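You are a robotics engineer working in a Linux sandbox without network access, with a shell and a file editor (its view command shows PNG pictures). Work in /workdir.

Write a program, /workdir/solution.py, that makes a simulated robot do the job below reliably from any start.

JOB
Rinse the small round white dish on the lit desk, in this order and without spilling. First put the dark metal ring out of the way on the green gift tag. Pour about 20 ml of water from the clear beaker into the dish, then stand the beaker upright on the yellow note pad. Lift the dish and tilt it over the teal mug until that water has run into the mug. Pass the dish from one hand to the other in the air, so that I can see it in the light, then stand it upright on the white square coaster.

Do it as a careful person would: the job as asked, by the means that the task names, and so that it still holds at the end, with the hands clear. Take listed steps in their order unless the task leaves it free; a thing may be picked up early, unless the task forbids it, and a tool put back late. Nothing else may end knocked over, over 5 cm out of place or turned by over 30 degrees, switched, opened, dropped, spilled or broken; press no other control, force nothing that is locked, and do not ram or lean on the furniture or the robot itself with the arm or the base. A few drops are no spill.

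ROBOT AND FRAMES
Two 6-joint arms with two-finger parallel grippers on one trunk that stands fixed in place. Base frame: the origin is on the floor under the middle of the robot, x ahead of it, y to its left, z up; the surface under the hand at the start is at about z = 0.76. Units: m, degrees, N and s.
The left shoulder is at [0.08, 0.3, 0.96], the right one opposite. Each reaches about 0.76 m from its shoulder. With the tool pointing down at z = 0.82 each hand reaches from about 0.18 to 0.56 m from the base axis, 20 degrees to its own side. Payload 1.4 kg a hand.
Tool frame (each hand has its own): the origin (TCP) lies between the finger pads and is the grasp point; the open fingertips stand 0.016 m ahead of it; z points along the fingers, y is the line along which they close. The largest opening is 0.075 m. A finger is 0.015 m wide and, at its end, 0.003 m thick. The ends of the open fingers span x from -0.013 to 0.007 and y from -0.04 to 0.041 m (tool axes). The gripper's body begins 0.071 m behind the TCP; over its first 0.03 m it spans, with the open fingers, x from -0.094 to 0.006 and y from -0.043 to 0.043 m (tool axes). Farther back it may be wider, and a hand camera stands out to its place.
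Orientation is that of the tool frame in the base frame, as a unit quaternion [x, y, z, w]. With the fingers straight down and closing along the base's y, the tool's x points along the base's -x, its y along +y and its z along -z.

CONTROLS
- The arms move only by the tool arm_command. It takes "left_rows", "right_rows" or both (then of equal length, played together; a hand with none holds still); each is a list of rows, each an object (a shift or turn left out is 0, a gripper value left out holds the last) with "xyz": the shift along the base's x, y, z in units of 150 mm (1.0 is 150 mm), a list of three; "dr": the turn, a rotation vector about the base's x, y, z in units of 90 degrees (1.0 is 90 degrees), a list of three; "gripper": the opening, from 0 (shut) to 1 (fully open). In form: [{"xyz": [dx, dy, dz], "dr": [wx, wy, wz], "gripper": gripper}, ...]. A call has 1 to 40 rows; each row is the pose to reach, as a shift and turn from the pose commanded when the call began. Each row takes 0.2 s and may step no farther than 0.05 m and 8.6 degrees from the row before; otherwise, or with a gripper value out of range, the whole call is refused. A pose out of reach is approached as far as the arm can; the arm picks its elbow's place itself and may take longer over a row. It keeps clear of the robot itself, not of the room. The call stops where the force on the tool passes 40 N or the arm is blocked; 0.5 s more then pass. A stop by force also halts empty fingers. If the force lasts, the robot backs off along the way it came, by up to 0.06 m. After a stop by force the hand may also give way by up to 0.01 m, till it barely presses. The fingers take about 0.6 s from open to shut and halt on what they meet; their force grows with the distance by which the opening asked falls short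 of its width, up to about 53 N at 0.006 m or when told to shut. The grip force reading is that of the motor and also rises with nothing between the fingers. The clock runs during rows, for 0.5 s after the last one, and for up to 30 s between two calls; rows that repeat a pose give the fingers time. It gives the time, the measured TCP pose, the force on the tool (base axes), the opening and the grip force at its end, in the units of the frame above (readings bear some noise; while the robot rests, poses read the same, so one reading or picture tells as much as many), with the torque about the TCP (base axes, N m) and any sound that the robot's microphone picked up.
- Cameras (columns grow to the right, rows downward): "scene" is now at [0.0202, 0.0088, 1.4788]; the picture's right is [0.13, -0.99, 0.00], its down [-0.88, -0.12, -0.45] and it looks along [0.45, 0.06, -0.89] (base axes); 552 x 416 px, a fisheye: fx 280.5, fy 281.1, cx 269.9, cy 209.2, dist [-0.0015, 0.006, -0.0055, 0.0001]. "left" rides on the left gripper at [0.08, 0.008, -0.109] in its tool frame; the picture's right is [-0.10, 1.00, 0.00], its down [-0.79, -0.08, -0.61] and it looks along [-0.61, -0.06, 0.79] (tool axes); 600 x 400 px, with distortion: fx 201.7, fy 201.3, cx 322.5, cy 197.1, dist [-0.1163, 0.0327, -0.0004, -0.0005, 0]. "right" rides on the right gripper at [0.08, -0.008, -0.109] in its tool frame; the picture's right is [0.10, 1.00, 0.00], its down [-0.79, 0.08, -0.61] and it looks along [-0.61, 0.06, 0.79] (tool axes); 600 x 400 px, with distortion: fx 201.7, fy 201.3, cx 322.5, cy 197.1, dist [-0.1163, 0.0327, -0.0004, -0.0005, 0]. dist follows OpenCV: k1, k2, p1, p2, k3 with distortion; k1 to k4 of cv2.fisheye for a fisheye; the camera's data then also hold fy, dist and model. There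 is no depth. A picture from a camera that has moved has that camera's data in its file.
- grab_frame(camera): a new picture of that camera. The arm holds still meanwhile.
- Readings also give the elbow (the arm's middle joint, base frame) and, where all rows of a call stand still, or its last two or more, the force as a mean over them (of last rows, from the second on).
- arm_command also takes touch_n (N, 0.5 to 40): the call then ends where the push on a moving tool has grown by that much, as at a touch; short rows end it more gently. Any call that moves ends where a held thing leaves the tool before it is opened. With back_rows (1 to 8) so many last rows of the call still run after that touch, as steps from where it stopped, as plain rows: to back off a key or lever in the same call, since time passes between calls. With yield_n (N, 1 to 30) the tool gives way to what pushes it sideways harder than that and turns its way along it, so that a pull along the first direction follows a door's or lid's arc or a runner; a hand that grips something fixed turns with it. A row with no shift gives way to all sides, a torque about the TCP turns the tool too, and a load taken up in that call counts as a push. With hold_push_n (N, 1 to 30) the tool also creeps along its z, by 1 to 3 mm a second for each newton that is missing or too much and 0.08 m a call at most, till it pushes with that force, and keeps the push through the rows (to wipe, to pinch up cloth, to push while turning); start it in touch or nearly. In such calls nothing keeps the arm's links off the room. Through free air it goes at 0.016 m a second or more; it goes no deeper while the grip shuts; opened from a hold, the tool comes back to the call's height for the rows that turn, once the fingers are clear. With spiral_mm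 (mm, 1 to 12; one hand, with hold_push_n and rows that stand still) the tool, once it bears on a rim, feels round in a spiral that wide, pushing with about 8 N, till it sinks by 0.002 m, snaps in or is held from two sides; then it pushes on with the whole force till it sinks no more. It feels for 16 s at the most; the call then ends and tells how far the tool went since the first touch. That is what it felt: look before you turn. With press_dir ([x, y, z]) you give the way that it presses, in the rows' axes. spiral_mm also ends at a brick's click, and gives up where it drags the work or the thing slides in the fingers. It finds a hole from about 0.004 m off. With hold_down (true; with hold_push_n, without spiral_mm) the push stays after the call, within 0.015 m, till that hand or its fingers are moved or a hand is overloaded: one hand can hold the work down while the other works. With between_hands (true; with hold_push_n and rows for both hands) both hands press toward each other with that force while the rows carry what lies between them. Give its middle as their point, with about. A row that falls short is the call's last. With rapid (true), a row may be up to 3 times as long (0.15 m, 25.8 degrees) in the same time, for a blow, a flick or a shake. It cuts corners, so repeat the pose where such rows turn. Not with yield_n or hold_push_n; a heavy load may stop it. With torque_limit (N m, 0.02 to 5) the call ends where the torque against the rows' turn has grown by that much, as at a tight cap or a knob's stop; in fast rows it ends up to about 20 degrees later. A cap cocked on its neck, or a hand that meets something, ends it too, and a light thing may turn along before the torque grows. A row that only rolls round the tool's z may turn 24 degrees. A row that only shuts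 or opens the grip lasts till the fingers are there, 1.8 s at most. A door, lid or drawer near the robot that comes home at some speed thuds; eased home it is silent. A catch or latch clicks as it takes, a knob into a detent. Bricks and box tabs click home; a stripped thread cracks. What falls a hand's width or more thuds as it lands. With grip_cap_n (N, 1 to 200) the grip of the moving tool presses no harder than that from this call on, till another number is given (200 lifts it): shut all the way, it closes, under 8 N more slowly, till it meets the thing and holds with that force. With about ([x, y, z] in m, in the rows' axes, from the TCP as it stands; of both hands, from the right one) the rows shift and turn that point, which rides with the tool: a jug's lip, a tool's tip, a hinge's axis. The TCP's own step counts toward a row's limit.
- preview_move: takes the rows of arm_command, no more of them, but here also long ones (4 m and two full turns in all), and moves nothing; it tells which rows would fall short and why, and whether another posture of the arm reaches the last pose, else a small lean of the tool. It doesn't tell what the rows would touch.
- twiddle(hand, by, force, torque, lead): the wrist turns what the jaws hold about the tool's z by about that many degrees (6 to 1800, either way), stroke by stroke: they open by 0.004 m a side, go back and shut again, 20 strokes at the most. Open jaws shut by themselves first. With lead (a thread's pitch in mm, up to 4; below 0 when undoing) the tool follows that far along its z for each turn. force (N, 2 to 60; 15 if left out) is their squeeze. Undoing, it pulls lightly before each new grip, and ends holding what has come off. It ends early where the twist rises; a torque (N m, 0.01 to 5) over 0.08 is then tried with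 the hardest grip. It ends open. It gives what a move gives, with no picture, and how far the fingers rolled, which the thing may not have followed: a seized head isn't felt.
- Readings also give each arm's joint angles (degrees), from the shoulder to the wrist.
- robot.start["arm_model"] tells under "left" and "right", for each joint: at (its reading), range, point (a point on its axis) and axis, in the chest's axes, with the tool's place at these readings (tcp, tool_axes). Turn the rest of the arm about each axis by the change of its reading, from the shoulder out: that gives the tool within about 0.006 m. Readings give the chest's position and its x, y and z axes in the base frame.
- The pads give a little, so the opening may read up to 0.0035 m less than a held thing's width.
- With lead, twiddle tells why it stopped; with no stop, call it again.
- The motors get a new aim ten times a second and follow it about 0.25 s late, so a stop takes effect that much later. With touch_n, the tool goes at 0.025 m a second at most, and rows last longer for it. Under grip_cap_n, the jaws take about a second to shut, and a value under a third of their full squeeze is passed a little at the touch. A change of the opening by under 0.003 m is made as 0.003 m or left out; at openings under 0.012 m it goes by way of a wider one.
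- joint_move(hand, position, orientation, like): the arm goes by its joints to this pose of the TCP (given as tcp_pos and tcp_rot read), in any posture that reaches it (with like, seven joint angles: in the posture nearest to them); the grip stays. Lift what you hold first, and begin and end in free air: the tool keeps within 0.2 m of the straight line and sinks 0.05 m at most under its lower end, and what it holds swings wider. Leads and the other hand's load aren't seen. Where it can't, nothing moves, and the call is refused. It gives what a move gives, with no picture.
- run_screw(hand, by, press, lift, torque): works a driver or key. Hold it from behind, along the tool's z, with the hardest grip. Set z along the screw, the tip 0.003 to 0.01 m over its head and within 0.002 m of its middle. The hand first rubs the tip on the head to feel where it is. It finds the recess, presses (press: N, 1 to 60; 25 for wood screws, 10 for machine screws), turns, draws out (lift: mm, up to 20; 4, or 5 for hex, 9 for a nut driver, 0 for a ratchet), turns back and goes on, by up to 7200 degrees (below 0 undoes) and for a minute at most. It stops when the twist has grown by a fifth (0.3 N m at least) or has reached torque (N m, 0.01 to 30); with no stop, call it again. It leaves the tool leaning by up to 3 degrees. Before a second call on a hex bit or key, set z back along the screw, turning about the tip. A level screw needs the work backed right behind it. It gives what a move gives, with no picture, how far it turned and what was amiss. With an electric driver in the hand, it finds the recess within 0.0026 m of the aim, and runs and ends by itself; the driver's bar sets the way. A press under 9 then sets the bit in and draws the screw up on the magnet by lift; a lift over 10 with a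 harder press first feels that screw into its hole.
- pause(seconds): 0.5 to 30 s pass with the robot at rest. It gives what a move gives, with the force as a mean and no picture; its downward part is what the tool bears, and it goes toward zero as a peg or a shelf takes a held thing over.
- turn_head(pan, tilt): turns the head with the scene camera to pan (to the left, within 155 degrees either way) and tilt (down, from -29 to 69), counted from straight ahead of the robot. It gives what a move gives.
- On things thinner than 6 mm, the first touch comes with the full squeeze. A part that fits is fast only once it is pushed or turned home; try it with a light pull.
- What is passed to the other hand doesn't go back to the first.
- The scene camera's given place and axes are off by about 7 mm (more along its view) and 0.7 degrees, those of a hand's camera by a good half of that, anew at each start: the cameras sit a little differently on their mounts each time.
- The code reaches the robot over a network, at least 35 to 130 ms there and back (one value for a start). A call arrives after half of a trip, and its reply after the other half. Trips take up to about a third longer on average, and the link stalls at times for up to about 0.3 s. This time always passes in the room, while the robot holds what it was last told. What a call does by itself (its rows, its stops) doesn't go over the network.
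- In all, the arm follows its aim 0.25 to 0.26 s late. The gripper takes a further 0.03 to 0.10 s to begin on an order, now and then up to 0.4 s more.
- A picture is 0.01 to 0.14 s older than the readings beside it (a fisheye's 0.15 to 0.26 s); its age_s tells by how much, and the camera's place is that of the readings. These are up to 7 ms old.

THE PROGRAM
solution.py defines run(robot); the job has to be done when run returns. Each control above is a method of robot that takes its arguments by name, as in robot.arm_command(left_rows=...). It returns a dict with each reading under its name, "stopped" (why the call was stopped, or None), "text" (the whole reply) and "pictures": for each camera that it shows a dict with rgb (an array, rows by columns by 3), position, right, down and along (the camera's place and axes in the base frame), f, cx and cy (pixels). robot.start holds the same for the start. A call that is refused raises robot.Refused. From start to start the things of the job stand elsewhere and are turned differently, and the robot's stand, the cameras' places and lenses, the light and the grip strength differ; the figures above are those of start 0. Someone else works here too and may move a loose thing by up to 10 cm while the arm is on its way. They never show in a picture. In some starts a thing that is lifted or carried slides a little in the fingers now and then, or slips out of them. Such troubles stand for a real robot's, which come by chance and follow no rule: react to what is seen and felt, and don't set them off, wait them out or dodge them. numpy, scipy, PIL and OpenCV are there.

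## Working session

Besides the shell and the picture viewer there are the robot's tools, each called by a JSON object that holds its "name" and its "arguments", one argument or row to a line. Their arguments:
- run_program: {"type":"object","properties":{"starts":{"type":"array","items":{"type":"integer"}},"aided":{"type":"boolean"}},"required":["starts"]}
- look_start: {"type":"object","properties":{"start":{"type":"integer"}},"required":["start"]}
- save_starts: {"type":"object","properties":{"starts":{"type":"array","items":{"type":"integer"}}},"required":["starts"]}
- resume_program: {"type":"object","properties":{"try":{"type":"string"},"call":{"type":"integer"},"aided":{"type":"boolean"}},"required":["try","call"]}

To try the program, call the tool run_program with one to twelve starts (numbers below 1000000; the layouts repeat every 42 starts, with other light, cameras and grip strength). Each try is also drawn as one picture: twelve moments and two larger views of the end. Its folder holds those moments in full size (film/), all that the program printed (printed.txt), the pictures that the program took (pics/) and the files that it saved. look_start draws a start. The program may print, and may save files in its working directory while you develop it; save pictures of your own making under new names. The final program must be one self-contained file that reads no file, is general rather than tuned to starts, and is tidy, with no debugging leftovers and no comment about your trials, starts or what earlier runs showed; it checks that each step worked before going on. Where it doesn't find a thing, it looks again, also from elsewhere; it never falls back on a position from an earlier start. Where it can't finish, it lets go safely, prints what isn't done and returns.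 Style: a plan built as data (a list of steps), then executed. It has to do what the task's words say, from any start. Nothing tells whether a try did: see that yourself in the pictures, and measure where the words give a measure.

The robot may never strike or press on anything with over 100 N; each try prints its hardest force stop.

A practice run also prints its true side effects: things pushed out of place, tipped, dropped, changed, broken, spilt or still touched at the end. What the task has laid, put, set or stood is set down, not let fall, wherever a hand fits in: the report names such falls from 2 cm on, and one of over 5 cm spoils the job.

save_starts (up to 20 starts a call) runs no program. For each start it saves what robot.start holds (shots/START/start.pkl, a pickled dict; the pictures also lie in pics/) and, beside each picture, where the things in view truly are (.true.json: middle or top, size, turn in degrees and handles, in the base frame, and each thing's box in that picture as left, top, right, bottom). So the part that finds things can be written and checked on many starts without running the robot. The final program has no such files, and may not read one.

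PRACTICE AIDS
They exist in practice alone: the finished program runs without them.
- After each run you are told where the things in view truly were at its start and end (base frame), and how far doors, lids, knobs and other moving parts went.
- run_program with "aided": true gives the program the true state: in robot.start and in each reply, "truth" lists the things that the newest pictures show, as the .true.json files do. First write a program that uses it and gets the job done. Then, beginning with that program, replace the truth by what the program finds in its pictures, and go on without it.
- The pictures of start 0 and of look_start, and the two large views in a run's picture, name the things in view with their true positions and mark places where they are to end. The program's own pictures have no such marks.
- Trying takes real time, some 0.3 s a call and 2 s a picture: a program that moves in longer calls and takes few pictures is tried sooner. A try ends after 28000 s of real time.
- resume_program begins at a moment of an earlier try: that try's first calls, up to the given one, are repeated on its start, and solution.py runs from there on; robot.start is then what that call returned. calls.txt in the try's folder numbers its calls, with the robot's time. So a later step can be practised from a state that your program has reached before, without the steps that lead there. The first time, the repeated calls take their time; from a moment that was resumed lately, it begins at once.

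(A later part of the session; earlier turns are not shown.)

```bash
cd /workdir && cat src/p6*.py src/p7*.py
```

```text
# ----------------------------------------------------------------------------
# Where the hands truly are: a Kalman filter over the arms' errors and the things' places
# ----------------------------------------------------------------------------

ARM_ERRORS = (  # usual value and spread
    ((0,) * 6, (0.5, 0.5, 0.5, 1.6, 1.3, 3.2)),  # zero of each joint
    ((0, 0.06, 0.1, 0.3, 0, 0), (0.01, 0.05, 0.1, 0.3, 0.6, 0.6)),  # give of each joint per N m
    ((0,) * 6, (0.6,) * 6),  # gain of each joint
    ((-0.2, -1.2), (0.3, 0.4)),  # lean of the shoulder
    ((0, 0, -0.003), (0.009, 0.008, 0.003)),  # shift of the shoulder
    ((0,) * 6, (0.001,) * 3 + (0.4,) * 3),  # pose of the tool on the wrist
    ((0,) * 6, (0.0014, 0.0014, 0.0011, 0.2, 0.2, 0.22)),  # what holds near one posture only
)
USUAL, SPREAD = (np.concatenate(part) for part in zip(*ARM_ERRORS))
THINGS = ("mug", "dish", "beaker", "ring", "pad", "tag", "coaster")


def error_terms(hand, q, nearness):
    """For rows of joint angles: how each of ARM_ERRORS shifts and turns the tool (rows, 6, errors)."""
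    T, points, axes = arm_frames(hand, q)
    R, tcp, ones = T[:, :3, :3], T[:, None, :3, 3], np.ones((len(T), 1, 1))

    def swings(lines, through):
        return np.concatenate([np.radians(np.cross(lines, tcp - through)), lines], -1).transpose(0, 2, 1)

    masses = ((0.75, points[:, 2], 1), (0.6, points[:, 3], 2), (0.5, points[:, 4], 3), (0.76, tcp[:, 0] + R @ vec(-0.034, 0, -0.1), 5))
    torque = sum((np.cross(at[:, None] - points, -9.81 * mass * UP) * axes).sum(-1) * (np.arange(6) <= last) for mass, at, last in masses)
    J = swings(axes, points)
    on_wrist = np.block([[R, 0 * R], [0 * R, R]])
    return np.concatenate([J, J * torque[:, None], J * np.radians(q - vec(40, 30, 100, 20, 90, 0))[:, None],
                           swings(ones * np.eye(3)[:2], points[:, :1]), ones * np.eye(6)[:, :3], on_wrist,
                           np.reshape(nearness, (-1, 1, 1)) * ones * np.eye(6)], -1)


def displaced(poses, errors):
    return pose(poses[:, :3, 3] + errors[:, :3], turn(errors[:, 3:]) @ poses[:, :3, :3])


class Belief:
    def __init__(self):
        n = len(USUAL)
        self.part = {hand: slice(i * n, (i + 1) * n) for i, hand in enumerate(HANDS)}
        self.part.update({name: slice(2 * n + 2 * i, 2 * n + 2 * i + 2) for i, name in enumerate(THINGS)})
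        self.mean = np.r_[USUAL, USUAL, np.zeros(2 * len(THINGS))]
        self.covariance = np.diag(np.r_[SPREAD, SPREAD, np.ones(2 * len(THINGS))] ** 2)
        self.last_seen = {hand: np.zeros(6) for hand in HANDS}

    def nearness(self, hand, q):
        return np.exp(-np.sum(((q - self.last_seen[hand]) / 45) ** 2, axis=-1))

    def terms(self, hand, read):
        """The error of the tool at these read poses, as a linear map of the mean."""
        q = np.clip(joints_for(hand, read)[0], JOINT_LOW, JOINT_HIGH)
        terms = np.zeros((len(q), 6, len(self.mean)))
        terms[:, :, self.part[hand]] = error_terms(hand, q, self.nearness(hand, q))
        return terms

    def as_true(self, hand, read):
        return displaced(read, self.terms(hand, read) @ self.mean)

    def as_read(self, hand, true):
        read = true
        for _ in range(2):
            read = displaced(true, -self.terms(hand, read) @ self.mean)
        return read

    def fade(self, indices, keep, spread):
        self.mean[indices] *= keep
        self.covariance[indices] *= keep
        self.covariance[:, indices] *= keep
        self.covariance[indices, indices] += np.diag((1 - keep ** 2) * spread ** 2)

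    def arrive(self, hand, read):
        """Before a look: forgets what held only near the posture of the last one."""
        q, end = joints_for(hand, read)[0][0], self.part[hand].stop
        self.fade(slice(end - 6, end), 0.9 * self.nearness(hand, q), SPREAD[-6:])
        self.last_seen[hand] = q

    def put(self, name, place, spread):
        self.fade(self.part[name], 0.0, np.full(2, spread))
        self.mean[self.part[name]] = place[:2]

    def learn(self, rows, surprise, noise, gate=np.inf):
        """Takes in a measurement, unless it is more than `gate` spreads off what was expected."""
        doubt = rows @ self.covariance @ rows.T + noise
        if surprise @ np.linalg.solve(doubt, surprise) > gate ** 2:
            return False
        gain = self.covariance @ rows.T @ np.linalg.inv(doubt)
        self.mean += gain @ surprise
        self.covariance -= gain @ doubt @ gain.T
        return True


# ----------------------------------------------------------------------------
# Moving a hand and looking with it
# ----------------------------------------------------------------------------

FRICTION_LAG = vec(0.13, 0.58, 0.34, 0.24, 0.24, 0.24)  # degrees by which each joint trails its command
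JOINT_GIVE = vec(0.72, 0.72, 0.72, 2.9, 2.9, 2.9)  # degrees per N m
MASS = {"ring": 0.02, "beaker": 0.29, "dish": 0.07}
HELD_GAP = {"ring": (0.028, 0.039), "beaker": (0.062, 0.073), "dish": (0.0005, 0.011)}
BRISK, CAREFUL, SLOW = (0.036, 7.0), (0.018, 4.5), (0.007, 2.5)  # m and degrees a row


class Setback(Exception):
    """Something is not as the step expects it."""


def paced(path, pace):
    """Poses along the path, one a row, with a gentle start and stop."""
    steps = [max(np.linalg.norm(shift) / pace[0], np.linalg.norm(rotation) / pace[1], 1e-6)
             for shift, rotation in map(difference, path[:-1], path[1:])]
    marks = np.r_[0, np.cumsum(steps)]
    count = int(np.ceil(marks[-1])) + 3
    speeds = np.minimum(np.minimum(np.arange(count) + 1, count - np.arange(count)) / 4, 1)
    places = np.interp(np.cumsum(speeds) / speeds.sum() * marks[-1], marks, np.arange(len(path)))
    legs = np.minimum(places.astype(int), len(path) - 2)
    return np.array([between(path[i], path[i + 1], place - i) for i, place in zip(legs, places)])


class Hand:
    def __init__(self, job, name):
        self.job, self.name = job, name
        self.command, self.bias = self.read, np.zeros(6)
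        self.way, self.lead, self.borne = np.zeros(6), np.zeros(6), 0.0
        self.load, self.near = None, None
        self.given_mount = inverse(self.read) @ View(job.robot.start["pictures"][name]).pose
        self.mount = self.given_mount

    def reading(self, what):
        return self.job.readings[f"{self.name}_{what}"]

    @property
    def read(self):
        return pose(self.reading("tcp_pos"), Rotation.from_quat(self.reading("tcp_rot")).as_matrix())

    @property
    def pose(self):
        return self.job.belief.as_true(self.name, self.read[None])[0]

    @property
    def gap(self):
        return float(self.reading("finger_gap"))

    @property
    def held(self):
        """The pose of what the hand holds."""
        return self.pose @ self.load[1]

    def joints(self, poses):
        return joints_for(self.name, self.job.belief.as_read(self.name, np.reshape(poses, (-1, 4, 4))))

    def balls(self, loaded=True):
        in_tool = hand_balls(self.name, self.gap)
        if self.load and loaded:
            in_tool = np.vstack([in_tool, load_balls(*self.load)])
        middles, radii = arm_balls(self.name, joints_for(self.name, self.pose)[0], in_tool)
        return middles[0], radii

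    def send(self, commands, gap=None, **options):
        """Plays commanded poses as rows, cutting steps that are too long."""
        poses, last = [], self.command
        for T in commands:
            shift, rotation = difference(last, T)
            parts = int(max(np.linalg.norm(shift) / 0.048, np.linalg.norm(rotation) / 8.3)) + 1
            poses += [between(last, T, (k + 1) / parts) for k in range(parts)]
            last = T
        grip = {} if gap is None else {"gripper": float(np.clip(gap / WIDEST, 0, 1))}
        for begin in range(0, len(poses), 40):
            batch = poses[begin:begin + 40]
            rows = [{"xyz": (shift / 0.15).tolist(), "dr": (rotation / 90).tolist(), **grip}
                    for shift, rotation in (difference(self.command, T) for T in batch)]
            stopped = self.job.call("arm_command", **{f"{self.name}_rows": rows}, **options)["stopped"]
            self.command = batch[-1]
            if stopped or np.linalg.norm(difference(self.command, self.read)[0]) > 0.04:
                self.command, self.bias = self.read, np.zeros(6)
                raise Setback(f"the {self.name} arm was stopped: {stopped or 'it fell short'}")

    def droop(self, q):
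        """Degrees by which the joints would give under each kg of the load, for rows of joint angles."""
        if not self.load:
            return np.zeros_like(q)
        T, points, axes = arm_frames(self.name, q)
        middle = T[:, :3] @ self.load[1] @ vec(0, 0, 0.4 * ROUND[self.load[0]][2], 1)
        return JOINT_GIVE * (np.cross(middle[:, None] - points, -9.81 * UP) * axes).sum(-1)

    def drive(self, poses, learn=0.6, bearing=True, **options):
        """Goes through true poses, leading each joint by as much as friction and load hold it back."""
        wanted = np.clip(self.joints(poses)[0], JOINT_LOW + 1, JOINT_HIGH - 1)
        wanted = np.vstack([wanted, wanted[-1]])
        mass = MASS[self.load[0]] if self.load and bearing else 0.0
        start = at = joints_for(self.name, self.read)[0][0]
        commands = []
        for q, droop in zip(wanted, self.droop(wanted)):
            moves = np.abs(q - at) > 0.1
            self.way, at = np.where(moves, np.sign(q - at), self.way), np.where(moves, q, at)
            self.lead += 0.6 * (self.way * FRICTION_LAG - self.lead)
            self.borne += 0.5 * (mass - self.borne)
            commands.append(q + self.bias + self.lead - self.borne * droop)
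        self.send(arm_frames(self.name, np.clip(commands, JOINT_LOW + 0.2, JOINT_HIGH - 0.2))[0], **options)
        short = wanted[-1] - joints_for(self.name, self.read)[0][0]
        self.bias = np.clip(self.bias + learn * short * (at != start), -1.5, 1.5)
        note("drive", self.name, self.job.readings["clock"], "to", poses[-1][:3, 3], "off", *show_off(self.pose, poses[-1]), "bias", self.bias.round(2), "gap", self.gap)  # DEV

    def follow(self, path, pace, **options):
        self.drive(paced([self.pose, *path], pace), **options)

    def line(self, goal, pace=CAREFUL, **options):
        self.follow([goal], pace, **options)

    def settle(self, goal, within=0.0016, tries=2, learn=0.6):
        for _ in range(tries):
            shift, rotation = difference(self.pose, goal)
            if np.linalg.norm(shift) < within and np.linalg.norm(rotation) < 0.8:
                return
            self.line(goal, SLOW, learn=learn)

    def go(self, goal, pace=BRISK, gap=None, level=False, **near):
        """Finds a free way to the goal and takes it."""
        width = self.gap if gap is None else max(gap, self.gap)
        path, free = find_path(self.job.room_now(), self.name, self.pose, goal, width, self.load, level, **near)
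        note("path", self.name, "free %.3f" % free)  # DEV
        if path is None:
            raise Setback(f"the {self.name} hand has no free way")
        self.follow(path, pace, gap=gap)

    def grip(self, gap, rows=2, **options):
        self.send([self.command] * rows, gap, **options)
        note("grip", self.name, gap, "->", self.gap, self.reading("finger_force"), self.pose[:3, 3], self.reading("force"))  # DEV

    def close_on(self, name, thing, grip):
        """Shuts the fingers on a thing at this pose. They draw it to the middle between them."""
        self.grip(0)
        if not self.grips(name):
            raise Setback(f"the {self.name} fingers missed the {name}")
        in_tool = inverse(self.pose) @ thing
        self.load = name, shifted(in_tool, -carry(in_tool, grip[:3, 3])[1] * EY)

    def snapshot(self):
        """A picture, with the tool's read pose when it was taken."""
        view = self.job.picture(self.name)
        return view, view.pose @ inverse(self.given_mount)

    def calibrate(self, views):
        """Finds how the camera sits on the hand, from the open fingers in its pictures."""
        views = [view.copy() for view in views]
        for view in views:
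            view.pose = self.given_mount
        outlines = finger_outlines(self.name, self.gap)
        shifts = grid(*[span(0.0135, 0.0015)] * 3)
        scores = sum(search_outline(view, outlines, np.eye(4), shifts) for view in views)
        fingers, fit, _ = fit_outline(views, lambda eye: outlines, pose(shifts[scores.argmax()]), [0.004] * 3 + [0.3] * 3)
        self.mount = inverse(fingers) @ self.given_mount
        note("mount", self.name, (fingers[:3, 3] * 1000).round(1), rotvec_of(fingers[:3, :3]).round(2), "fit %.2f" % fit)  # DEV
        return fit

    def aimed(self, view, read):
        view.pose = self.job.belief.as_true(self.name, read[None])[0] @ self.mount
        return view

    def look(self, snapshot=None):
        """Takes a picture and learns from the furniture's edges how the hand is truly turned."""
        belief = self.job.belief
        view, self.seen_from = snapshot or self.snapshot()
        belief.arrive(self.name, self.seen_from)
        tool = self.aimed(view, self.seen_from).pose @ inverse(self.mount)
        view.hide_balls(*self.job.other(self).balls(loaded=False))
        if self.load:
            self.check_load(view.copy())
        hide_hand(view, tool, self.name, self.gap)
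        bare = unhidden(view, self.job.room_now(), None)
        for name, T in self.job.room.things.items():
            if name in FLAT:
                bare.hide(carry(T, 1.2 * solid_points(name)))
        if self.load:
            bare.hide(carry(tool @ self.load[1], solid_points(self.load[0])), 6)
        rows = belief.terms(self.name, self.seen_from)[0, 3:]
        doubt = max(np.sqrt(np.diag(rows @ belief.covariance @ rows.T).max()), 0.6)
        R, covariance = bare.room_turn(1.5 * doubt)
        took = belief.learn(rows, rotvec_of(R), 3 * covariance + 0.08 ** 2 * np.eye(3), gate=5)
        note("look", self.name, "turn", rotvec_of(R).round(2), "sd", np.sqrt(np.diag(covariance)).round(2), "doubt %.1f" % doubt, took)  # DEV
        self.view = self.aimed(view, self.seen_from)

    def check_load(self, view):
        """Makes sure that the thing is still held, and learns how it lies between the fingers."""
        name, in_tool = self.load
        view.pose = self.mount
        hide_hand(view, pose(), self.name, self.gap, fingers=name != "beaker")
        found, score = find_in_hand(view, name, in_tool)
        keep(self.name + "_held", view, [(name, in_tool, (255, 255, 0)), (name, found)], self)  # DEV
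        note("held", self.name, name, "score %.2f" % score, "moved", *show_off(found, in_tool), "gap", self.gap)  # DEV
        if not self.grips(name):
            raise Setback(f"the {name} has left the {self.name} hand")
        self.load = name, found

    def grips(self, name):
        low, high = HELD_GAP[name]
        return low <= self.gap <= high

    def find(self, name, expected, reach, rise=0.004):
        """Looks for a thing near the expected pose in the last picture. Gives its pose, a score and the covariance."""
        view = unhidden(self.view, self.job.room_now(), name, expected[:3, 3])
        if self.load:
            view.hide(carry(view.pose @ inverse(self.mount) @ self.load[1], solid_points(self.load[0])))
        shifts = grid(span(reach, 0.0015), span(reach, 0.0015), span(rise, 0.004))
        doubt = (0.008, 0.008, 0.008, 0, 0, 3 * (name in FLAT))
        found, score, covariance = find_thing(view, name, expected, shifts, (-4, 0, 4) if name in FLAT else (0,), doubt)
        keep(self.name + "_" + name, view, [(name, expected, (255, 255, 0)), (name, found)], self)  # DEV
        note("spot", self.name, name, "score %.2f" % score, "off", ((found[:3, 3] - expected[:3, 3]) * 1000).round(1), "sd", None if covariance is None else (np.sqrt(np.diag(covariance)[:3]) * 1000).round(1))  # DEV
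        return found, score, covariance

    def spot(self, name, reach=0.021):
        """Finds a thing near its known place in the last picture, and learns from where it shows."""
        belief, room, view = self.job.belief, self.job.room_now(), self.view
        expected = room.things[name]
        found, score, covariance = self.find(name, expected, reach)
        if score < SEEN_WELL:
            return False
        terms = belief.terms(self.name, self.seen_from)[0]
        lever = found[:3, 3] - (view.pose @ inverse(self.mount))[:3, 3]
        rows = -terms[:3] - np.radians(np.cross(terms[3:].T, lever)).T
        rows[:2, belief.part[name]] += np.eye(2)
        sight = found[:3, 3] - view.eye
        noise = 3 * covariance[:3, :3] + 0.012 ** 2 * np.outer(sight, sight) + 0.0004 ** 2 * np.eye(3)
        if not belief.learn(rows, found[:3, 3] - expected[:3, 3], noise, gate=4):
            note("moved", name)  # DEV
            belief.put(name, expected[:3, 3], 0.03)
            belief.learn(rows, found[:3, 3] - expected[:3, 3], noise)
        room.things[name][:3, :3] = found[:3, :3]
        self.aimed(self.view, self.seen_from)
        return True


# ----------------------------------------------------------------------------
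# The robot and what it knows of the desk
# ----------------------------------------------------------------------------

HEAD_AIMS = ((0, 55), (12, 50), (-12, 60))


def parked(name):
    return pose(vec(0.27, 0.36 * MIRROR[name], 0.97), tool_axes(0, 55))


class Job:
    def __init__(self, robot):
        self.robot, self.readings = robot, robot.start
        self.belief, self.room = Belief(), Room()
        self.left, self.right = self.hands = [Hand(self, name) for name in HANDS]
        self.head = None
        self.attempt = 0
        self.beaker_fill, self.emptied, self.passed_to = None, False, None

    def call(self, control, **arguments):
        self.readings = getattr(self.robot, control)(**arguments)
        return self.readings

    def dump(self, tag):  # DEV
        __import__("devrun").dump(self, tag)  # DEV

    def picture(self, camera):
        return View(self.robot.grab_frame(camera=camera)["pictures"][camera])

    def other(self, hand):
        return self.right if hand is self.left else self.left

    def holder(self, name):
        return next((hand for hand in self.hands if hand.load and hand.load[0] == name), None)

    def room_now(self):
        for name, T in self.room.things.items():
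            T[:2, 3] = self.belief.mean[self.belief.part[name]]
        self.room.arms = {hand.name: hand.balls() for hand in self.hands}
        return self.room

    def place(self, name):
        return self.room_now().place(name)

    def put(self, name, T, spread):
        self.room.things[name] = T.copy()
        self.belief.put(name, T[:3, 3], spread)

    def aim_head(self, aim):
        """Turns the head, and sets its camera right by the furniture."""
        self.call("turn_head", pan=aim[0], tilt=aim[1])
        self.call("pause", seconds=0.5)
        self.head = pose(), np.zeros(3)
        view = self.overview()
        R, _ = view.room_turn(1.0)
        view.pose[:3, :3] = R @ view.pose[:3, :3]
        corner, fit = find_desk(view)
        note("desk", corner, "fit %.2f" % fit, rotvec_of(R))  # DEV
        if fit < 0.4:
            return None
        if self.room.corner is None:
            self.room.corner = corner * vec(1, 1, 0)
        self.head = pose(R=R), self.room.corner - corner
        view.pose[:3, 3] += self.head[1]
        return view

    def overview(self):
        view = self.picture("scene")
        view.pose = pose(view.eye + self.head[1], self.head[0][:3, :3] @ view.pose[:3, :3])
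        for hand in self.hands:
            view.hide_balls(*hand.balls(loaded=False))
            if hand.load:
                view.hide(carry(hand.held, solid_points(hand.load[0])))
        return view

    def survey(self, view=None):
        """Checks all loose things, from the head unless a view is given. Gives the names of those that moved."""
        view, room, moved = view or self.overview(), self.room_now(), []
        for name in THINGS:
            if self.holder(name):
                continue
            known = room.things.get(name)
            found, score, hidden = known, 0.0, False
            if known is not None:
                part = unhidden(view, room, name, known[:3, 3])
                found, score, _ = find_thing(part, name, known, grid(span(0.012, 0.002), span(0.012, 0.002), [0]))
                hidden = part.visible(part.pixels(carry(known, solid_points(name)))).mean() < 0.6
            needed = SEEN_WELL
            if score < SEEN_WELL:
                found, score = self.search(view, name)
                needed = SEEN_SURELY if hidden else SEEN_WELL
            note("survey", name, "score %.2f" % score, "hidden" * int(hidden), found[:3, 3], "" if known is None else ((found - known)[:2, 3] * 1000).round())  # DEV
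            if score >= needed and (known is None or np.linalg.norm((found - known)[:2, 3]) > (0.02 if hidden else 0.01)):
                self.put(name, found, 0.0025)
                moved.append(name)
                note("MOVED" * (known is not None), name)  # DEV
                if name == "mug":
                    room.handle = find_handle(view, found)
        keep("scene", view, list(room.things.items()))  # DEV
        return moved

    def shows(self, name):
        """Whether the head sees a thing upright at its known place."""
        known = self.room_now().things[name]
        view = unhidden(self.overview(), self.room, name, known[:3, 3])
        return find_thing(view, name, known, grid(span(0.008, 0.002), span(0.008, 0.002), [0]))[1] >= SEEN_WELL

    def search(self, view, name):
        """Looks for a thing anywhere: in the dish, on the desk or on a flat thing."""
        room, nearby = self.room, grid(span(0.012, 0.002), span(0.012, 0.002), [0])
        if name == "ring" and "dish" in room.things:
            found, score, _ = find_thing(view, name, pose(room.place("dish") + RING_SEAT * UP), nearby)
            if score > SEEN_WELL:
                return found, score
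        view = unhidden(view, room, name)
        found, score, _ = find_on_desk(view, name, room.corner)
        for support in FLAT.keys() & room.things.keys() if name in ROUND else ():
            if np.linalg.norm((found - room.things[support])[:2, 3]) < FLAT[support][0] / 2:
                return find_thing(view, name, shifted(found, FLAT[support][2] * UP), nearby)[:2]
        return found, score
```

```bash
cd /workdir && cat src/p8*.py
```

```text
# ----------------------------------------------------------------------------
# Choosing grips. A grip is the tool's pose in the frame of the thing, for a hand heading along x.
# ----------------------------------------------------------------------------

OPENING = {"ring": 0.045, "beaker": WIDEST, "dish": 0.02}
OPENING_IN_AIR = 0.032
FINGERTIP = vec(0.006, 0, 0.016)
DISH_SLOPE = 48.4
EMPTYING_TILT = 88


def strain(hand, room, poses, gap, load=None, **near):
    """How tight each row of poses is for the arm's reach and for the room round it (inf: it won't do)."""
    poses = np.reshape(poses, (len(poses), -1, 4, 4))
    cost = np.full(len(poses), np.inf)
    rough = np.flatnonzero(joints_for(hand.name, poses)[1].reshape(len(poses), -1).min(1) > -10)
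    for rows in np.array_split(rough, len(rough) * poses.shape[1] // 1500 + 1):
        if len(rows):
            slack = hand.joints(poses[rows])[1].reshape(len(rows), -1).min(1)
            free = room.clearance(hand.name, joints_for(hand.name, poses[rows])[0], gap, load, **near).reshape(len(rows), -1).min(1)
            cost[rows] = np.where((slack > 0.5) & (free > 0.001), 6 * np.exp(-np.abs(slack) / 4) + 10 * np.exp(-np.abs(free) / 0.007), np.inf)
    return cost + 1.5 * np.sin(poses[:, -1, :3].reshape(len(poses), -1) @ room.whim) ** 2


def least(costs, what):
    if not np.isfinite(costs).any():
        raise Setback(f"there is no room to {what}")
    return int(np.argmin(costs))


def facing(hand, place):
    return heading_of(place - shoulder(hand.name))


def ring_grip(pitch):
    R = tool_axes(0, pitch)
    return pose(vec(-0.002, 0, 0.008) - R @ FINGERTIP, R)


def beaker_grip(pitch, height):
    return pose(vec(0.002, 0, height), tool_axes(0, pitch))


def dish_grip(slant, flip):
    """A pinch on the wall. `flip` is the side of the camera, and `slant` lowers the hand toward that side."""
    _, top, height = ROUND["dish"]
    R = tool_axes(0, DISH_SLOPE, 90 * flip) @ about(EY, -slant)
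    on_wall = vec(0.0012 - top, 0, height) + 0.007 * tool_axes(0, DISH_SLOPE)[:, 2]
    return pose(on_wall - R @ vec(0.00014 * slant - 0.008, 0, 0.006), R)


def viewpoint(hand, room, target, swing, pitch, roll):
    """A free pose from which the hand's camera has the target in sight."""
    tries = grid(swing + span(20, 10), pitch + span(10, 10), (0.05, 0.09, 0.13), (0.11, 0.14, 0.17, 0.2))
    headings = facing(hand, target) + tries[:, 0]
    poses = pose(target - tries[:, 2:3] * heading_vec(headings) + tries[:, 3:] * UP, tool_axes(headings, tries[:, 1], roll))
    costs = 3 * strain(hand, room, poses, WIDEST) + np.abs(tries - (swing, pitch, 0.05, 0.11)) @ (0.02, 0.02, 4, 6)
    return poses[least(costs, "look")]


def approach_of(name, grasp):
    """The poses on the way in: where the first and the last look are taken, and the grasp."""
    if name == "ring":
        backs = (0.075 * UP - 0.02 * grasp[..., :3, 2], 0.025 * UP)
    elif name == "beaker":
        level = unit(grasp[..., :3, 2] * vec(1, 1, 0))
        backs = (0.02 * UP - 0.085 * level, 0.005 * UP - 0.055 * level)
    else:
        backs = (0.05 * UP - 0.04 * grasp[..., :3, 2], -0.03 * grasp[..., :3, 2])
    return np.stack([shifted(grasp, back) for back in backs] + [grasp], -3)


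def best_pick(hand, room, name, grip):
    """The cost and the heading of the best way to take a thing with this grip."""
    place = room.place(name)
    swings = span(75, 5)
    headings = facing(hand, place) + swings - heading_of(grip[:3, 2])
    poses = approach_of(name, pose(place, about(UP, headings)) @ grip)
    costs = strain(hand, room, poses, OPENING[name], target=(name, "dish") if name == "ring" else (name,), low=True) + (swings / 50) ** 2
    return costs.min(), headings[costs.argmin()]


def spots_on(room, support, name):
    """Places on a flat support where the thing stands wholly on it, and what each costs."""
    spare = np.maximum(spare_room(name, support) - 0.003, 0.001)
    offsets = grid(*[np.linspace(-1, 1, 5 if s > 0.01 else 3) * s for s in spare], [0])
    return carry(room.things[support], offsets + FLAT[support][2] * UP), (np.linalg.norm(offsets, axis=1) / 0.016) ** 2


def best_set_down(hand, room, name, in_tool, support):
    """The cost and the thing's pose (from the support's middle) of the best way to stand it there."""
    places, off_middle = spots_on(room, support, name)
    grip = inverse(in_tool)
    tries = grid(np.arange(len(places)), span(48, 6), (0, 8, 16) if name == "dish" else (0,))
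    spots = tries[:, 0].astype(int)
    headings = facing(hand, places[0]) + tries[:, 1]
    edge = ROUND[name][0] * EX
    things = (pose(places[spots], about(UP, headings)) @ pose(-edge, about(EY, -tries[:, 2])) @ pose(edge)
              @ pose(R=about(UP, -heading_of(grip[:3, 2]))))
    poses = np.stack([shifted(things @ grip, rise * UP) for rise in (0, 0.035)], 1)
    costs = off_middle[spots] + (tries[:, 1] / 50) ** 2 + (tries[:, 2] / 7) ** 2
    near = dict(target=(support,), low=True)
    middle = (off_middle[spots] == 0) & (tries[:, 2] == 0)
    costs[middle] += strain(hand, room, poses[middle], OPENING[name], (name, in_tool), **near)
    rest = ~middle & (costs < costs[middle].min())
    costs[~middle & ~rest] = np.inf
    if rest.any():
        costs[rest] += strain(hand, room, poses[rest], OPENING[name], (name, in_tool), **near)
    return costs.min(), shifted(things[costs.argmin()], -room.place(support))


def best_free_place(hand, room):
    """The tool's pose for standing the hand's load on the bare desk, near where it is now."""
    name, in_tool = hand.load
    grip = inverse(in_tool)
    tries = grid(np.arange(0.05, 0.2, 0.03), np.arange(0.05, 0.42, 0.03), span(40, 20))
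    places = room.corner + np.c_[tries[:, :2], np.full(len(tries), DESK_Z)]
    poses = pose(places, about(UP, facing(hand, hand.pose[:3, 3]) + tries[:, 2] - heading_of(grip[:3, 2]))) @ grip
    costs = strain(hand, room, poses, OPENING[name], hand.load, low=True) + 5 * np.linalg.norm(places - hand.held[:3, 3], axis=1)
    for flat in FLAT.keys() & room.things.keys():
        costs += 5 * (np.linalg.norm(places - room.place(flat), axis=1) < 0.09)
    return poses[least(costs, f"put the {name} down")]


def first(option):
    return option[0]


def best_of(options, what):
    """Of rows that begin with a cost, the rest of the cheapest."""
    return options[least([first(option) for option in options], what)][1:]


def plan_ring(job):
    room, options = job.room_now().supposing(), []
    for hand, pitch in itertools.product(job.hands, (39, 42, 46, 52)):
        grip = ring_grip(pitch)
        pick, heading = best_pick(hand, room, "ring", grip)
        put, _ = best_set_down(hand, room.supposing(ring=None), "ring", inverse(grip), "tag")
        options.append((pick + put + ((pitch - 48) / 12) ** 2, hand, pose(R=about(UP, heading)) @ grip))
        note("plan ring", hand.name, pitch, "%.2f %.2f" % (pick, put), heading)  # DEV
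    return best_of(options, "take the ring to the tag")


def plan_beaker(job):
    room, options = job.room_now().supposing(), []
    lifted = room.supposing(beaker=None)
    for hand, pitch, height in itertools.product(job.hands, (28, 33, 38), (0.055, 0.065)):
        grip = beaker_grip(pitch, height)
        pick, heading = best_pick(hand, room, "beaker", grip)
        if np.isfinite(pick):
            put, _ = best_set_down(hand, lifted, "beaker", inverse(grip), "pad")
            pour = best_pour(hand, lifted, grip)[0]
            cost = pick + put + pour + ((pitch - 28) / 12) ** 2 + 30 * (height - 0.055)
            options.append((cost, hand, pose(R=about(UP, heading)) @ grip))
            note("plan beaker", hand.name, pitch, height, "%.2f %.2f %.2f" % (pick, put, pour), heading)  # DEV
    return best_of(options, "take the beaker to the dish and the pad")


def plan_dish(job):
    """The hand that lifts the dish has to reach the mug, and the other one the coaster."""
    room, options = job.room_now().supposing(), []
    lifted = room.supposing(dish=None)
    for hand, slant, flip in itertools.product(job.hands, (0, 20, 40), (1, -1)):
        cost, heading = best_pick(hand, room, "dish", dish_grip(slant, flip))
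        grip = pose(R=about(UP, heading)) @ dish_grip(slant, flip)
        if job.passed_to:
            cost += best_set_down(hand, lifted, "dish", inverse(grip), "coaster")[0] if job.passed_to is hand else np.inf
        elif not job.emptied:
            cost += best_emptying(hand, lifted, grip, heading_of(grip[:3, 2]))[0]
        options.append((cost + (slant / 30) ** 2, hand, grip))
        note("plan dish", hand.name, slant, flip, "%.2f" % options[-1][0], heading)  # DEV
    if not job.passed_to:
        grips = {hand: last_grips(job.other(hand), lifted) for hand in job.hands}
        best = (np.inf,)
        for cost, hand, grip in sorted(options, key=first):
            if cost + grips[hand][0][0] < best[0]:
                best = min(best, (cost + best_passing(hand, lifted, grip, grips[hand])[0], hand, grip), key=first)
        options = [best]
    note("plan dish total %.2f" % min(o[0] for o in options))  # DEV
    return best_of(options, "take the dish")


def last_grips(hand, room):
    """The best grips with which a hand may take the dish over, each with the cost of reaching the coaster."""
    options = [(best_set_down(hand, room, "dish", inverse(dish_grip(slant, flip)), "coaster")[0] + (slant / 35) ** 2, dish_grip(slant, flip))
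               for slant in (-10, 0, 15, 30, 45) for flip in (1, -1)]
    return sorted(options, key=first)[:4]


def tipped(name, lips, headings, tilts, sides):
    """Poses of a vessel that is tilted toward `headings`, with the rim's point at angle `sides` placed at `lips`."""
    _, top, height = ROUND[name]
    return pose(lips, about(UP, headings) @ about(EY, tilts)) @ pose(-vec(top, 0, height), about(UP, -sides))


def over_dish(dish, heading, side, tilts):
    """Poses of the beaker with its lip over the dish, as low as its wall and its foot allow."""
    height = ROUND["beaker"][2]
    _, dish_top, dish_height = ROUND["dish"]
    slope = np.radians(np.clip(tilts, 1, 89))
    over_rim = dish_height + 0.011 + np.minimum(dish_top / np.tan(slope), height * np.cos(slope))
    over_desk = 0.013 + height * np.cos(slope)
    lips = dish + np.multiply.outer(np.maximum(over_rim, over_desk), UP)
    return tipped("beaker", lips, heading, tilts, side)


def over_mug(mug, heading, side, tilts):
    """Poses of the dish with its lip over the mug, as low as its wall allows."""
    wall = ROUND["dish"][2] / np.sin(np.radians(DISH_SLOPE))
    rise = ROUND["mug"][2] + 0.012 + wall * np.sin(np.radians(np.maximum(DISH_SLOPE - np.asarray(tilts), 0)))
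    return tipped("dish", mug + np.multiply.outer(rise, UP) + 0.008 * heading_vec(heading), heading, tilts, side)


def best_pour(hand, room, grip):
    """The cost, heading and side of the best way to pour from the beaker. No finger lies under the lip."""
    dish, hand_sign = room.place("dish"), MIRROR[hand.name]
    tries = grid(span(60, 10), (20, 35, 50, 60))
    headings = facing(hand, dish) + hand_sign * (tries[:, 0] - 30 - tries[:, 1])
    sides = heading_of(grip[:3, 2]) - hand_sign * tries[:, 1]
    poses = np.array([over_dish(dish, h, s, vec(0, 30, 50, 65, 80)) for h, s in zip(headings, sides)]) @ grip
    costs = strain(hand, room, poses, 0.07, ("beaker", inverse(grip)), target=("dish",), low=True)
    costs += (tries[:, 0] / 40) ** 2 + ((tries[:, 1] - 50) / 20) ** 2
    return costs.min(), headings[costs.argmin()], sides[costs.argmin()]


def best_emptying(hand, room, grip, tool_heading):
    """The cost, heading and side of the best way to tip the dish over the mug, away from the fingers."""
    tries = grid(span(90, 15), span(80, 20))
    sides = heading_of(-grip[:3, 3]) + tries[:, 1]
    headings = tool_heading + tries[:, 0] + sides - heading_of(grip[:3, 2])
    poses = np.array([over_mug(room.place("mug"), h, s, vec(0, 30, 55, 75, EMPTYING_TILT)) for h, s in zip(headings, sides)]) @ grip
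    costs = strain(hand, room, poses, 0.004, ("dish", inverse(grip)), target=("mug",))
    costs += (tries[:, 0] / 90) ** 2 + (tries[:, 1] / 120) ** 2
    return costs.min(), headings[costs.argmin()], sides[costs.argmin()]


def best_passing(giver, room, held, grips):
    """The cost, the giver's pose and the taker's grip of the best way to pass the dish."""
    taker, room, swings, options = giver.job.other(giver), room.supposing(), span(70, 10), []

    def from_own_side(hand, grip):
        return pose(R=about(UP, swings - 90 * MIRROR[hand.name] - heading_of(-grip[:3, 3]))) @ grip

    gives = from_own_side(giver, held)
    for depth, rise, tilt in grid((0.07,), (0.11, 0.15), span(20, 20)):
        dish = pose(vec(room.corner[0] + depth, 0, DESK_Z + rise), about(EY, tilt))
        give = strain(giver, room, dish @ gives, 0.004, ("dish", inverse(held))) + (swings / 90) ** 2 + (tilt / 20) ** 2
        for later, grip in grips:
            takes = from_own_side(taker, grip)
            take = strain(taker, room, dish @ approach_of("dish", takes), OPENING_IN_AIR) + later
            costs = give[:, None] + take + ((swings[:, None] - swings) / 35) ** 2
            options += [(costs[i, k], dish @ gives[i], held @ inverse(gives[i]) @ takes[k]) for i, k in np.argwhere(np.isfinite(costs))]
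    best = (np.inf, None, None)
    for cost, held_out, grip in sorted(options, key=first)[:150]:
        if cost < best[0]:
            middles, radii = arm_balls(giver.name, joints_for(giver.name, held_out)[0], hand_balls(giver.name, OPENING["dish"]))
            room.arms = {giver.name: (middles[0], radii)}
            way = held_out @ inverse(held) @ approach_of("dish", grip)
            best = min(best, (cost + strain(taker, room, way[None], OPENING_IN_AIR)[0], held_out, grip), key=first)
    note("plan passing", giver.name, "%.2f" % best[0])  # DEV
    return best
```

```bash
cd /workdir && cat src/p9*.py src/pa*.py; cat offl.py; cat t18.py
```

```text
# ----------------------------------------------------------------------------
# The steps
# ----------------------------------------------------------------------------

PLANNERS = {"ring": plan_ring, "beaker": plan_beaker, "dish": plan_dish}
SUPPORTS = {"ring": "tag", "beaker": "pad", "dish": "coaster"}
FIRST_LOOKS = ((0, 72, 0), (20, 50, 55), (-15, 60, -55))  # swing, pitch and roll of the hand
GAUGE_LOOKS = ((0, 0.05, 0.04), (10, 0.02, 0.01), (0, 0.02, 0.07), (0, 0.07, 0.01))  # tilt, set-back and rise of the beaker
WAITING_PLACES = {"left": vec(0.06, 0.5, 0.85), "right": vec(0.06, 0.02, 0.88)}  # for a load, from the desk's corner


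def park(hand):
    if np.linalg.norm(difference(hand.pose, parked(hand.name))[0]) > 0.03:
        hand.go(parked(hand.name))


def let_go(hand):
    """Opens the fingers and draws them back the way they came in."""
    name, hand.load, hand.near = hand.near, None, None
    hand.grip(max(OPENING[name], hand.gap))
    hand.follow(approach_of(name, hand.pose)[1::-1], CAREFUL)


def lower(hand, goal):
    """Stands the load down and lets the arm relax, so that it doesn't jump as the fingers open."""
    hand.line(shifted(goal, -0.002 * UP), SLOW, learn=0)
    hand.line(shifted(goal, -0.002 * UP), SLOW, learn=0, bearing=False)


def stand_back(hand):
    """Takes a hand out of the head's view of the desk, with what it holds upright."""
    if hand.load and not hand.grips(hand.load[0]):
        hand.load = None
    if not hand.load:
        if hand.near:
            let_go(hand)
        return park(hand)
    grip = inverse(hand.load[1])

    def upright(place, heading):
        return pose(place, about(UP, heading - heading_of(grip[:3, 2]))) @ grip

    place = hand.held[:3, 3]
    hand.line(upright(place + max(DESK_Z + 0.05 - place[2], 0.01) * UP, heading_of(hand.pose[:3, 2])))
    room = hand.job.room_now()
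    place = room.corner + WAITING_PLACES[hand.name]
    poses = np.array([upright(place, facing(hand, place) + swing) for swing in span(45, 15)])
    costs = strain(hand, room, poses, hand.gap, hand.load) + np.abs(span(45, 15)) / 45
    if np.isfinite(costs).any():
        hand.go(poses[costs.argmin()], CAREFUL, level=True)


def find_everything(job):
    """Looks from the head, turning it where need be, and then from the free hands."""
    def missing():
        return [name for name in THINGS if name not in job.room.things and not job.holder(name)]

    if job.room.corner is None:
        for hand in job.hands:
            hand.follow(leg_poses(hand.name, hand.pose, parked(hand.name), False), BRISK)
    for aim in np.roll(HEAD_AIMS, -(job.attempt // 2), axis=0).tolist():
        view = job.aim_head(aim)
        if view is not None:
            job.survey(view)
            if not missing():
                return
    for hand in job.hands if job.room.corner is not None else ():
        if missing() and not hand.load:
            hand.go(viewpoint(hand, job.room_now(), job.room.corner + vec(0.12, 0.22, DESK_Z + 0.1), 0, 72, 0), gap=WIDEST)
            hand.look()
            job.survey(hand.view)
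            park(hand)
    if missing():
        raise Setback("not found: " + ", ".join(missing()))


def calibrate(job, name):
    hand = job.hands[HANDS.index(name)]
    snapshots = []
    for swing, pitch, roll in FIRST_LOOKS:
        hand.go(viewpoint(hand, job.room_now(), job.place("dish"), swing * MIRROR[name], pitch, roll), gap=WIDEST)
        snapshots.append(hand.snapshot())
    park(hand)
    if "dish" in job.survey():
        raise Setback("the dish has been moved")
    if hand.calibrate([view for view, _ in snapshots]) < SEEN_WELL:
        raise Setback(f"the {name} camera doesn't show the fingers")
    for snapshot in snapshots:
        hand.look(snapshot)
        hand.spot("dish", 0.036)


def sight(hand, name, may_hide=False):
    """Looks for a thing with a hand, and makes sure that it is still about where the plan has it.

    Where the load may hide it, it is enough that the head doesn't see it elsewhere.
    """
    job = hand.job
    before = job.place(name)
    hand.look()
    if name == "ring" and np.linalg.norm((job.place("dish") - before)[:2]) < 0.02:
        hand.spot("dish")
    there = hand.spot(name) or (may_hide and name not in job.survey())
    if not there or np.linalg.norm(job.place(name) - before) > 0.015:
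        raise Setback(f"the {name} is not where it was")


def holding(job, name):
    """The hand that holds the thing, after picking it up if need be."""
    if job.holder(name):
        return job.holder(name)
    job.survey()
    hand, grip = PLANNERS[name](job)
    park(job.other(hand))

    def way_in():
        return approach_of(name, pose(job.place(name)) @ grip)

    hand.go(way_in()[0], gap=OPENING[name])
    sight(hand, name)
    hand.near = name
    hand.line(way_in()[1])
    sight(hand, name)
    hand.settle(way_in()[1], 0.002, 1)
    hand.line(way_in()[2], SLOW, learn=0)
    hand.settle(way_in()[2], 0.0035, 1, learn=0)
    hand.close_on(name, pose(job.place(name)), grip)
    del job.room.things[name]
    hand.line(shifted(hand.pose, 0.04 * UP), SLOW)
    hand.look()
    return hand


def set_down(job, name):
    support = SUPPORTS[name]
    if job.room_now().stands_on(name, support):
        return
    hand = holding(job, name)
    job.survey()
    thing, = best_of([best_set_down(hand, job.room_now(), name, hand.load[1], support)], f"stand the {name} on the {support}")
    note("set down", name, thing[:3, 3], angle_between(thing[:3, 2], UP))  # DEV

    def above(rise):
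        return shifted(thing, job.place(support) + rise * UP) @ inverse(hand.load[1])

    hand.go(above(0.04), CAREFUL, level=True)
    sight(hand, support)
    hand.line(above(0.008), SLOW)
    sight(hand, support, may_hide=True)
    hand.settle(above(0.008))
    lower(hand, above(0))
    job.put(name, pose(hand.held[:3, 3] * vec(1, 1, 0) + (job.place(support)[2] + FLAT[support][2]) * UP), 0.003)
    let_go(hand)
    hand.look()
    seen = hand.spot(name)
    park(hand)
    job.survey()
    if not job.room_now().stands_on(name, support) or not (seen or job.shows(name)):
        raise Setback(f"the {name} doesn't stand on the {support}")


def pour(job, wanted):
    """Pours in short dips, and measures after each what is in the dish."""
    hand = holding(job, "beaker")
    job.survey()
    heading, side = best_of([best_pour(hand, job.room_now(), inverse(hand.load[1]))], "pour")
    note("pour plan", hand.name, heading - facing(hand, job.place("dish")), heading_of(inverse(hand.load[1])[:3, 2]) - side)  # DEV

    def tilted(tilts):
        return over_dish(job.place("dish"), heading, side, np.asarray(tilts, float)) @ inverse(hand.load[1])

    def measure():
        """The ml poured so far: by the pool in the dish, or else by the level in the beaker."""
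        waterlines = []
        for tilt, back, rise in GAUGE_LOOKS:
            hand.go(shifted(tilted(tilt), rise * UP - back * heading_vec(heading)), CAREFUL, level=True)
            sight(hand, "dish")
            keep("gauge", hand.view, [], hand)  # DEV
            in_dish = pool(hand.view, hand.find("dish", job.room.things["dish"], 0.003)[0])
            waterlines.append(waterline(hand.view, hand.held))
            level, margin = level_of(waterlines)
            note("LEVEL %.1f margin %.2f ml %.1f pool %.1f" % (level * 1000, margin, millilitres(level), in_dish))  # DEV
            if in_dish and job.beaker_fill:
                return in_dish
            if len(waterlines) > 1 and margin > 0.25 - 0.04 * job.attempt:
                job.beaker_fill = job.beaker_fill or millilitres(level)
                return job.beaker_fill - millilitres(level)
        raise Setback("the water's level doesn't show")

    poured, trim = measure(), 0.0
    for _ in range(5):
        missing = wanted - poured
        if missing < 0.15 * wanted:
            return
        portion = missing if missing < 0.7 * wanted else 0.55 * wanted
        brim = brim_tilt(job.beaker_fill - poured)
        hand.follow(tilted(np.linspace(0, brim - 6, 10)), CAREFUL)
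        sight(hand, "dish", may_hide=True)
        hand.settle(tilted(brim - 6), 0.002)
        dip = dip_tilts(job.beaker_fill - poured, portion) + trim
        note("PULSE brim %.1f tilt now %.1f" % (brim, angle_between(hand.held[:3, 2], UP)), (dip - brim).round(1))  # DEV
        hand.drive(tilted([brim, *dip, dip[-1] - 8, brim - 9, brim - 13]), learn=0)
        hand.follow(tilted(np.linspace(brim - 13, 10, 8)), CAREFUL)
        before, poured = poured, measure()
        trim += np.clip(2 * (1 - (poured - before) / portion), -1.2, 1.2)
        note("POURED %.1f trim %.1f" % (poured, trim))  # DEV
    raise Setback("too little water came out")


def empty_dish(job):
    hand = holding(job, "dish")
    job.survey()
    heading, side = best_of([best_emptying(hand, job.room_now(), inverse(hand.load[1]), heading_of(hand.pose[:3, 2]))],
                            "tilt the dish over the mug")

    def tilted(tilts):
        return over_mug(job.place("mug"), heading, side, np.asarray(tilts, float)) @ inverse(hand.load[1])

    hand.go(shifted(tilted(0), 0.02 * UP), CAREFUL, level=True)
    sight(hand, "mug")
    hand.line(tilted(0), SLOW)
    sight(hand, "mug", may_hide=True)
    hand.settle(tilted(0), 0.003)
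    hand.follow(tilted(np.linspace(0, EMPTYING_TILT, 19)), CAREFUL)
    job.call("pause", seconds=2.5)
    hand.follow(tilted(np.linspace(EMPTYING_TILT, 0, 15)), BRISK)
    hand.look()
    if pool(hand.view, hand.held) > 5 and not job.attempt:
        raise Setback("there is still water in the dish")
    job.emptied = True


def pass_dish(job):
    if job.passed_to:
        return
    giver = holding(job, "dish")
    taker = job.other(giver)
    job.survey()
    room = job.room_now().supposing()
    held_out, grip = best_of([best_passing(giver, room, inverse(giver.load[1]), last_grips(taker, room))], "pass the dish")
    way = held_out @ giver.load[1]
    giver.go(held_out, CAREFUL, level=True)
    giver.look()
    giver.settle(way @ inverse(giver.load[1]), 0.003)
    dish, sightings = giver.held, 0

    def way_in():
        return dish @ approach_of("dish", grip)

    taker.go(way_in()[0], gap=OPENING_IN_AIR)
    taker.near = "dish"
    for stop in (0, 1):
        taker.settle(way_in()[stop], 0.004, 1)
        taker.look()
        found, score, _ = taker.find("dish", dish, 0.018, 0.012)
        if score >= SEEN_WELL:
            dish, sightings = found, sightings + 1
    if not giver.grips("dish"):
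        raise Setback(f"the dish has left the {giver.name} hand")
    if not sightings and job.attempt < 3:
        raise Setback(f"the {taker.name} camera doesn't show the dish")
    taker.settle(way_in()[1], 0.002, 1)
    taker.line(way_in()[2], SLOW, learn=0)
    taker.settle(way_in()[2], 0.003, 1, learn=0)
    taker.close_on("dish", dish, grip)
    giver.load, job.passed_to = None, taker
    let_go(giver)
    taker.look()
    park(giver)


def check_places(job):
    """Takes a last look with the hands clear, and puts right what doesn't stand where it should."""
    for hand in job.hands:
        stand_back(hand)
    job.survey()
    for name in SUPPORTS:
        set_down(job, name)


def give_up(job):
    """Stands whatever is held on a free place of the desk, and takes the hands away."""
    for hand in sorted(job.hands, key=lambda hand: bool(hand.load)):
        stand_back(hand)
        if hand.load:
            goal = best_free_place(hand, job.room_now())
            hand.go(shifted(goal, 0.03 * UP), CAREFUL, level=True)
            hand.look()
            lower(hand, goal)
            job.put(hand.load[0], pose(hand.held[:3, 3]), 0.003)
            let_go(hand)
            park(hand)


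# ----------------------------------------------------------------------------
# The plan
# ----------------------------------------------------------------------------

PLAN = [
    ("find the things on the desk", find_everything, ()),
    ("set the left hand right by its camera", calibrate, ("left",)),
    ("set the right hand right by its camera", calibrate, ("right",)),
    ("put the ring on the gift tag", set_down, ("ring",)),
    ("pour 20 ml into the dish", pour, (20,)),
    ("stand the beaker on the note pad", set_down, ("beaker",)),
    ("empty the dish into the mug", empty_dish, ()),
    ("pass the dish to the other hand", pass_dish, ()),
    ("stand the dish on the coaster", set_down, ("dish",)),
    ("check that everything stands in its place", check_places, ()),
]
ATTEMPTS = 6


def carry_out(job, what, action, arguments):
    """Does a step. After a setback it draws the hands back, looks afresh and tries again."""
    for job.attempt in range(ATTEMPTS):
        job.room.whim = (job.attempt > 1) * np.random.default_rng(job.attempt).normal(0, np.tile((1.5, 1.5, 1.5, 15), 3))
        try:
            if job.attempt and action is not give_up:
                for hand in sorted(job.hands, key=lambda hand: bool(hand.load)):
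                    stand_back(hand)
                find_everything(job)
            action(job, *arguments)
            return True
        except (Setback, job.robot.Refused) as setback:
            print(f"Setback in '{what}': {setback}.")
            note("SETBACK", what, setback)  # DEV
    return False


def run(robot):
    job = Job(robot)
    for index, step in enumerate(PLAN):
        if not carry_out(job, *step):
            if job.room.corner is not None:
                carry_out(job, "let go safely", give_up, ())
            print("Not done: " + "; ".join(what for what, _, _ in PLAN[index:]) + ".")
            return
    print("The job is done.")
from dv import *
import devlog, time
from types import SimpleNamespace as NS
def mock(i,rng=None):
    s=start(i); T=truth(i); job=Job(NS(start=s)); D=tpose(T['pin dish'])[:3,3]; job.room.corner=D-[.073,.228,.76]; job.room.corner[2]=0
    job.readings=dict(s)
    for h in job.hands: setpose(job,h,parked(h.name))
    for n in THINGS:
        P=tpose(T[NAMES[n]])
        if n=='mug': P[:3,3]=carry(P,[-.019,0,0]); job.room.handle=T['mug']['yaw']
        if n in ROUND: P=pose(P[:3,3])
        job.put(n,P,.002)
    return job
def setpose(job,h,P):
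    P=job.belief.as_read(h.name,P[None])[0]; job.readings[h.name+'_tcp_pos']=P[:3,3]; job.readings[h.name+'_tcp_rot']=Rotation.from_matrix(P[:3,:3]).as_quat()
if __name__=='__main__':
  for i in range(30):
    job=mock(i); L=[]; core.note=lambda *a:L.append(a); t=time.time(); out='%2d'%i
    for pl,n,sup in((plan_ring,'ring','tag'),(plan_beaker,'beaker','pad')):
        try:
            h,g=pl(job); c,th=best_set_down(h,job.room_now().supposing(**{n:None}),n,inverse(g),sup); g0=pose(R=about(UP,-heading_of(g[:3,2])))@g
            out+=' | %s %-5s pitch %2.0f z %.3f head %4.0f pick %.2f put %.2f off %4.1f head %4.0f'%(n,h.name,-np.degrees(np.arcsin(g[2,2])),g[2,3],heading_of(g[:3,2]),best_pick(h,job.room,n,g0)[0],c,np.hypot(*th[:2,3])*1000,heading_of((th@g)[:3,2]))
            job.put(n,pose(job.place(sup)+th[:3,3]),.002)
        except Setback as e: out+=' | '+str(e)
    print(out,'%.1fs'%(time.time()-t))
from offl import *
import sys
for i in (range(30) if len(sys.argv)<2 else map(int,sys.argv[1:])):
    job=mock(i); L=[]; core.note=lambda *a:L.append(a); t=time.time(); out='%2d'%i
    try:
        job.put('ring',pose(job.place('tag')),.002)
        job.put('beaker',pose(job.place('pad')+.012*UP),.002); t=time.time(); L.clear()
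        h,g=plan_dish(job); out+=' dish %s pitch %2.0f cam %2.0f %s %.1fs'%(h.name[0],-np.degrees(np.arcsin(g[2,2])),np.sign(np.cross(g[:3,2],g[:3,0])[2]),L[-1][0][10:],time.time()-t)
        del job.room.things['dish']; h.load='dish',inverse(g); r=job.room_now().supposing()
        c,hd,sd=best_emptying(h,r,g,heading_of(g[:3,2])); out+=' | tip %.1f hd %4.0f side %3.0f'%(c,hd,sd-heading_of(-g[:3,3])); t=time.time()
        c,T,g2=best_passing(h,r,g,last_grips(job.other(h),r)); d=T@h.load[1]; out+=' | pass %.1f at %.2f tilt %3.0f give %4.0f take %4.0f pitch %2.0f'%(c,d[0,3],np.degrees(np.arcsin(d[0,2])),heading_of(d[:3,3]-T[:3,3]),heading_of(d[:3,3]-(d@g2)[:3,3]),-np.degrees(np.arcsin(g2[2,2])))
        c,th=best_set_down(job.other(h),r,'dish',inverse(g2),'coaster'); out+=' | put %.1f off %2.0f lean %2.0f'%(c,np.hypot(*th[:2,3])*1000,angle_between(th[:3,2],UP))
    except Setback as e: out+=' | '+str(e)
    print(out,flush=True)
```

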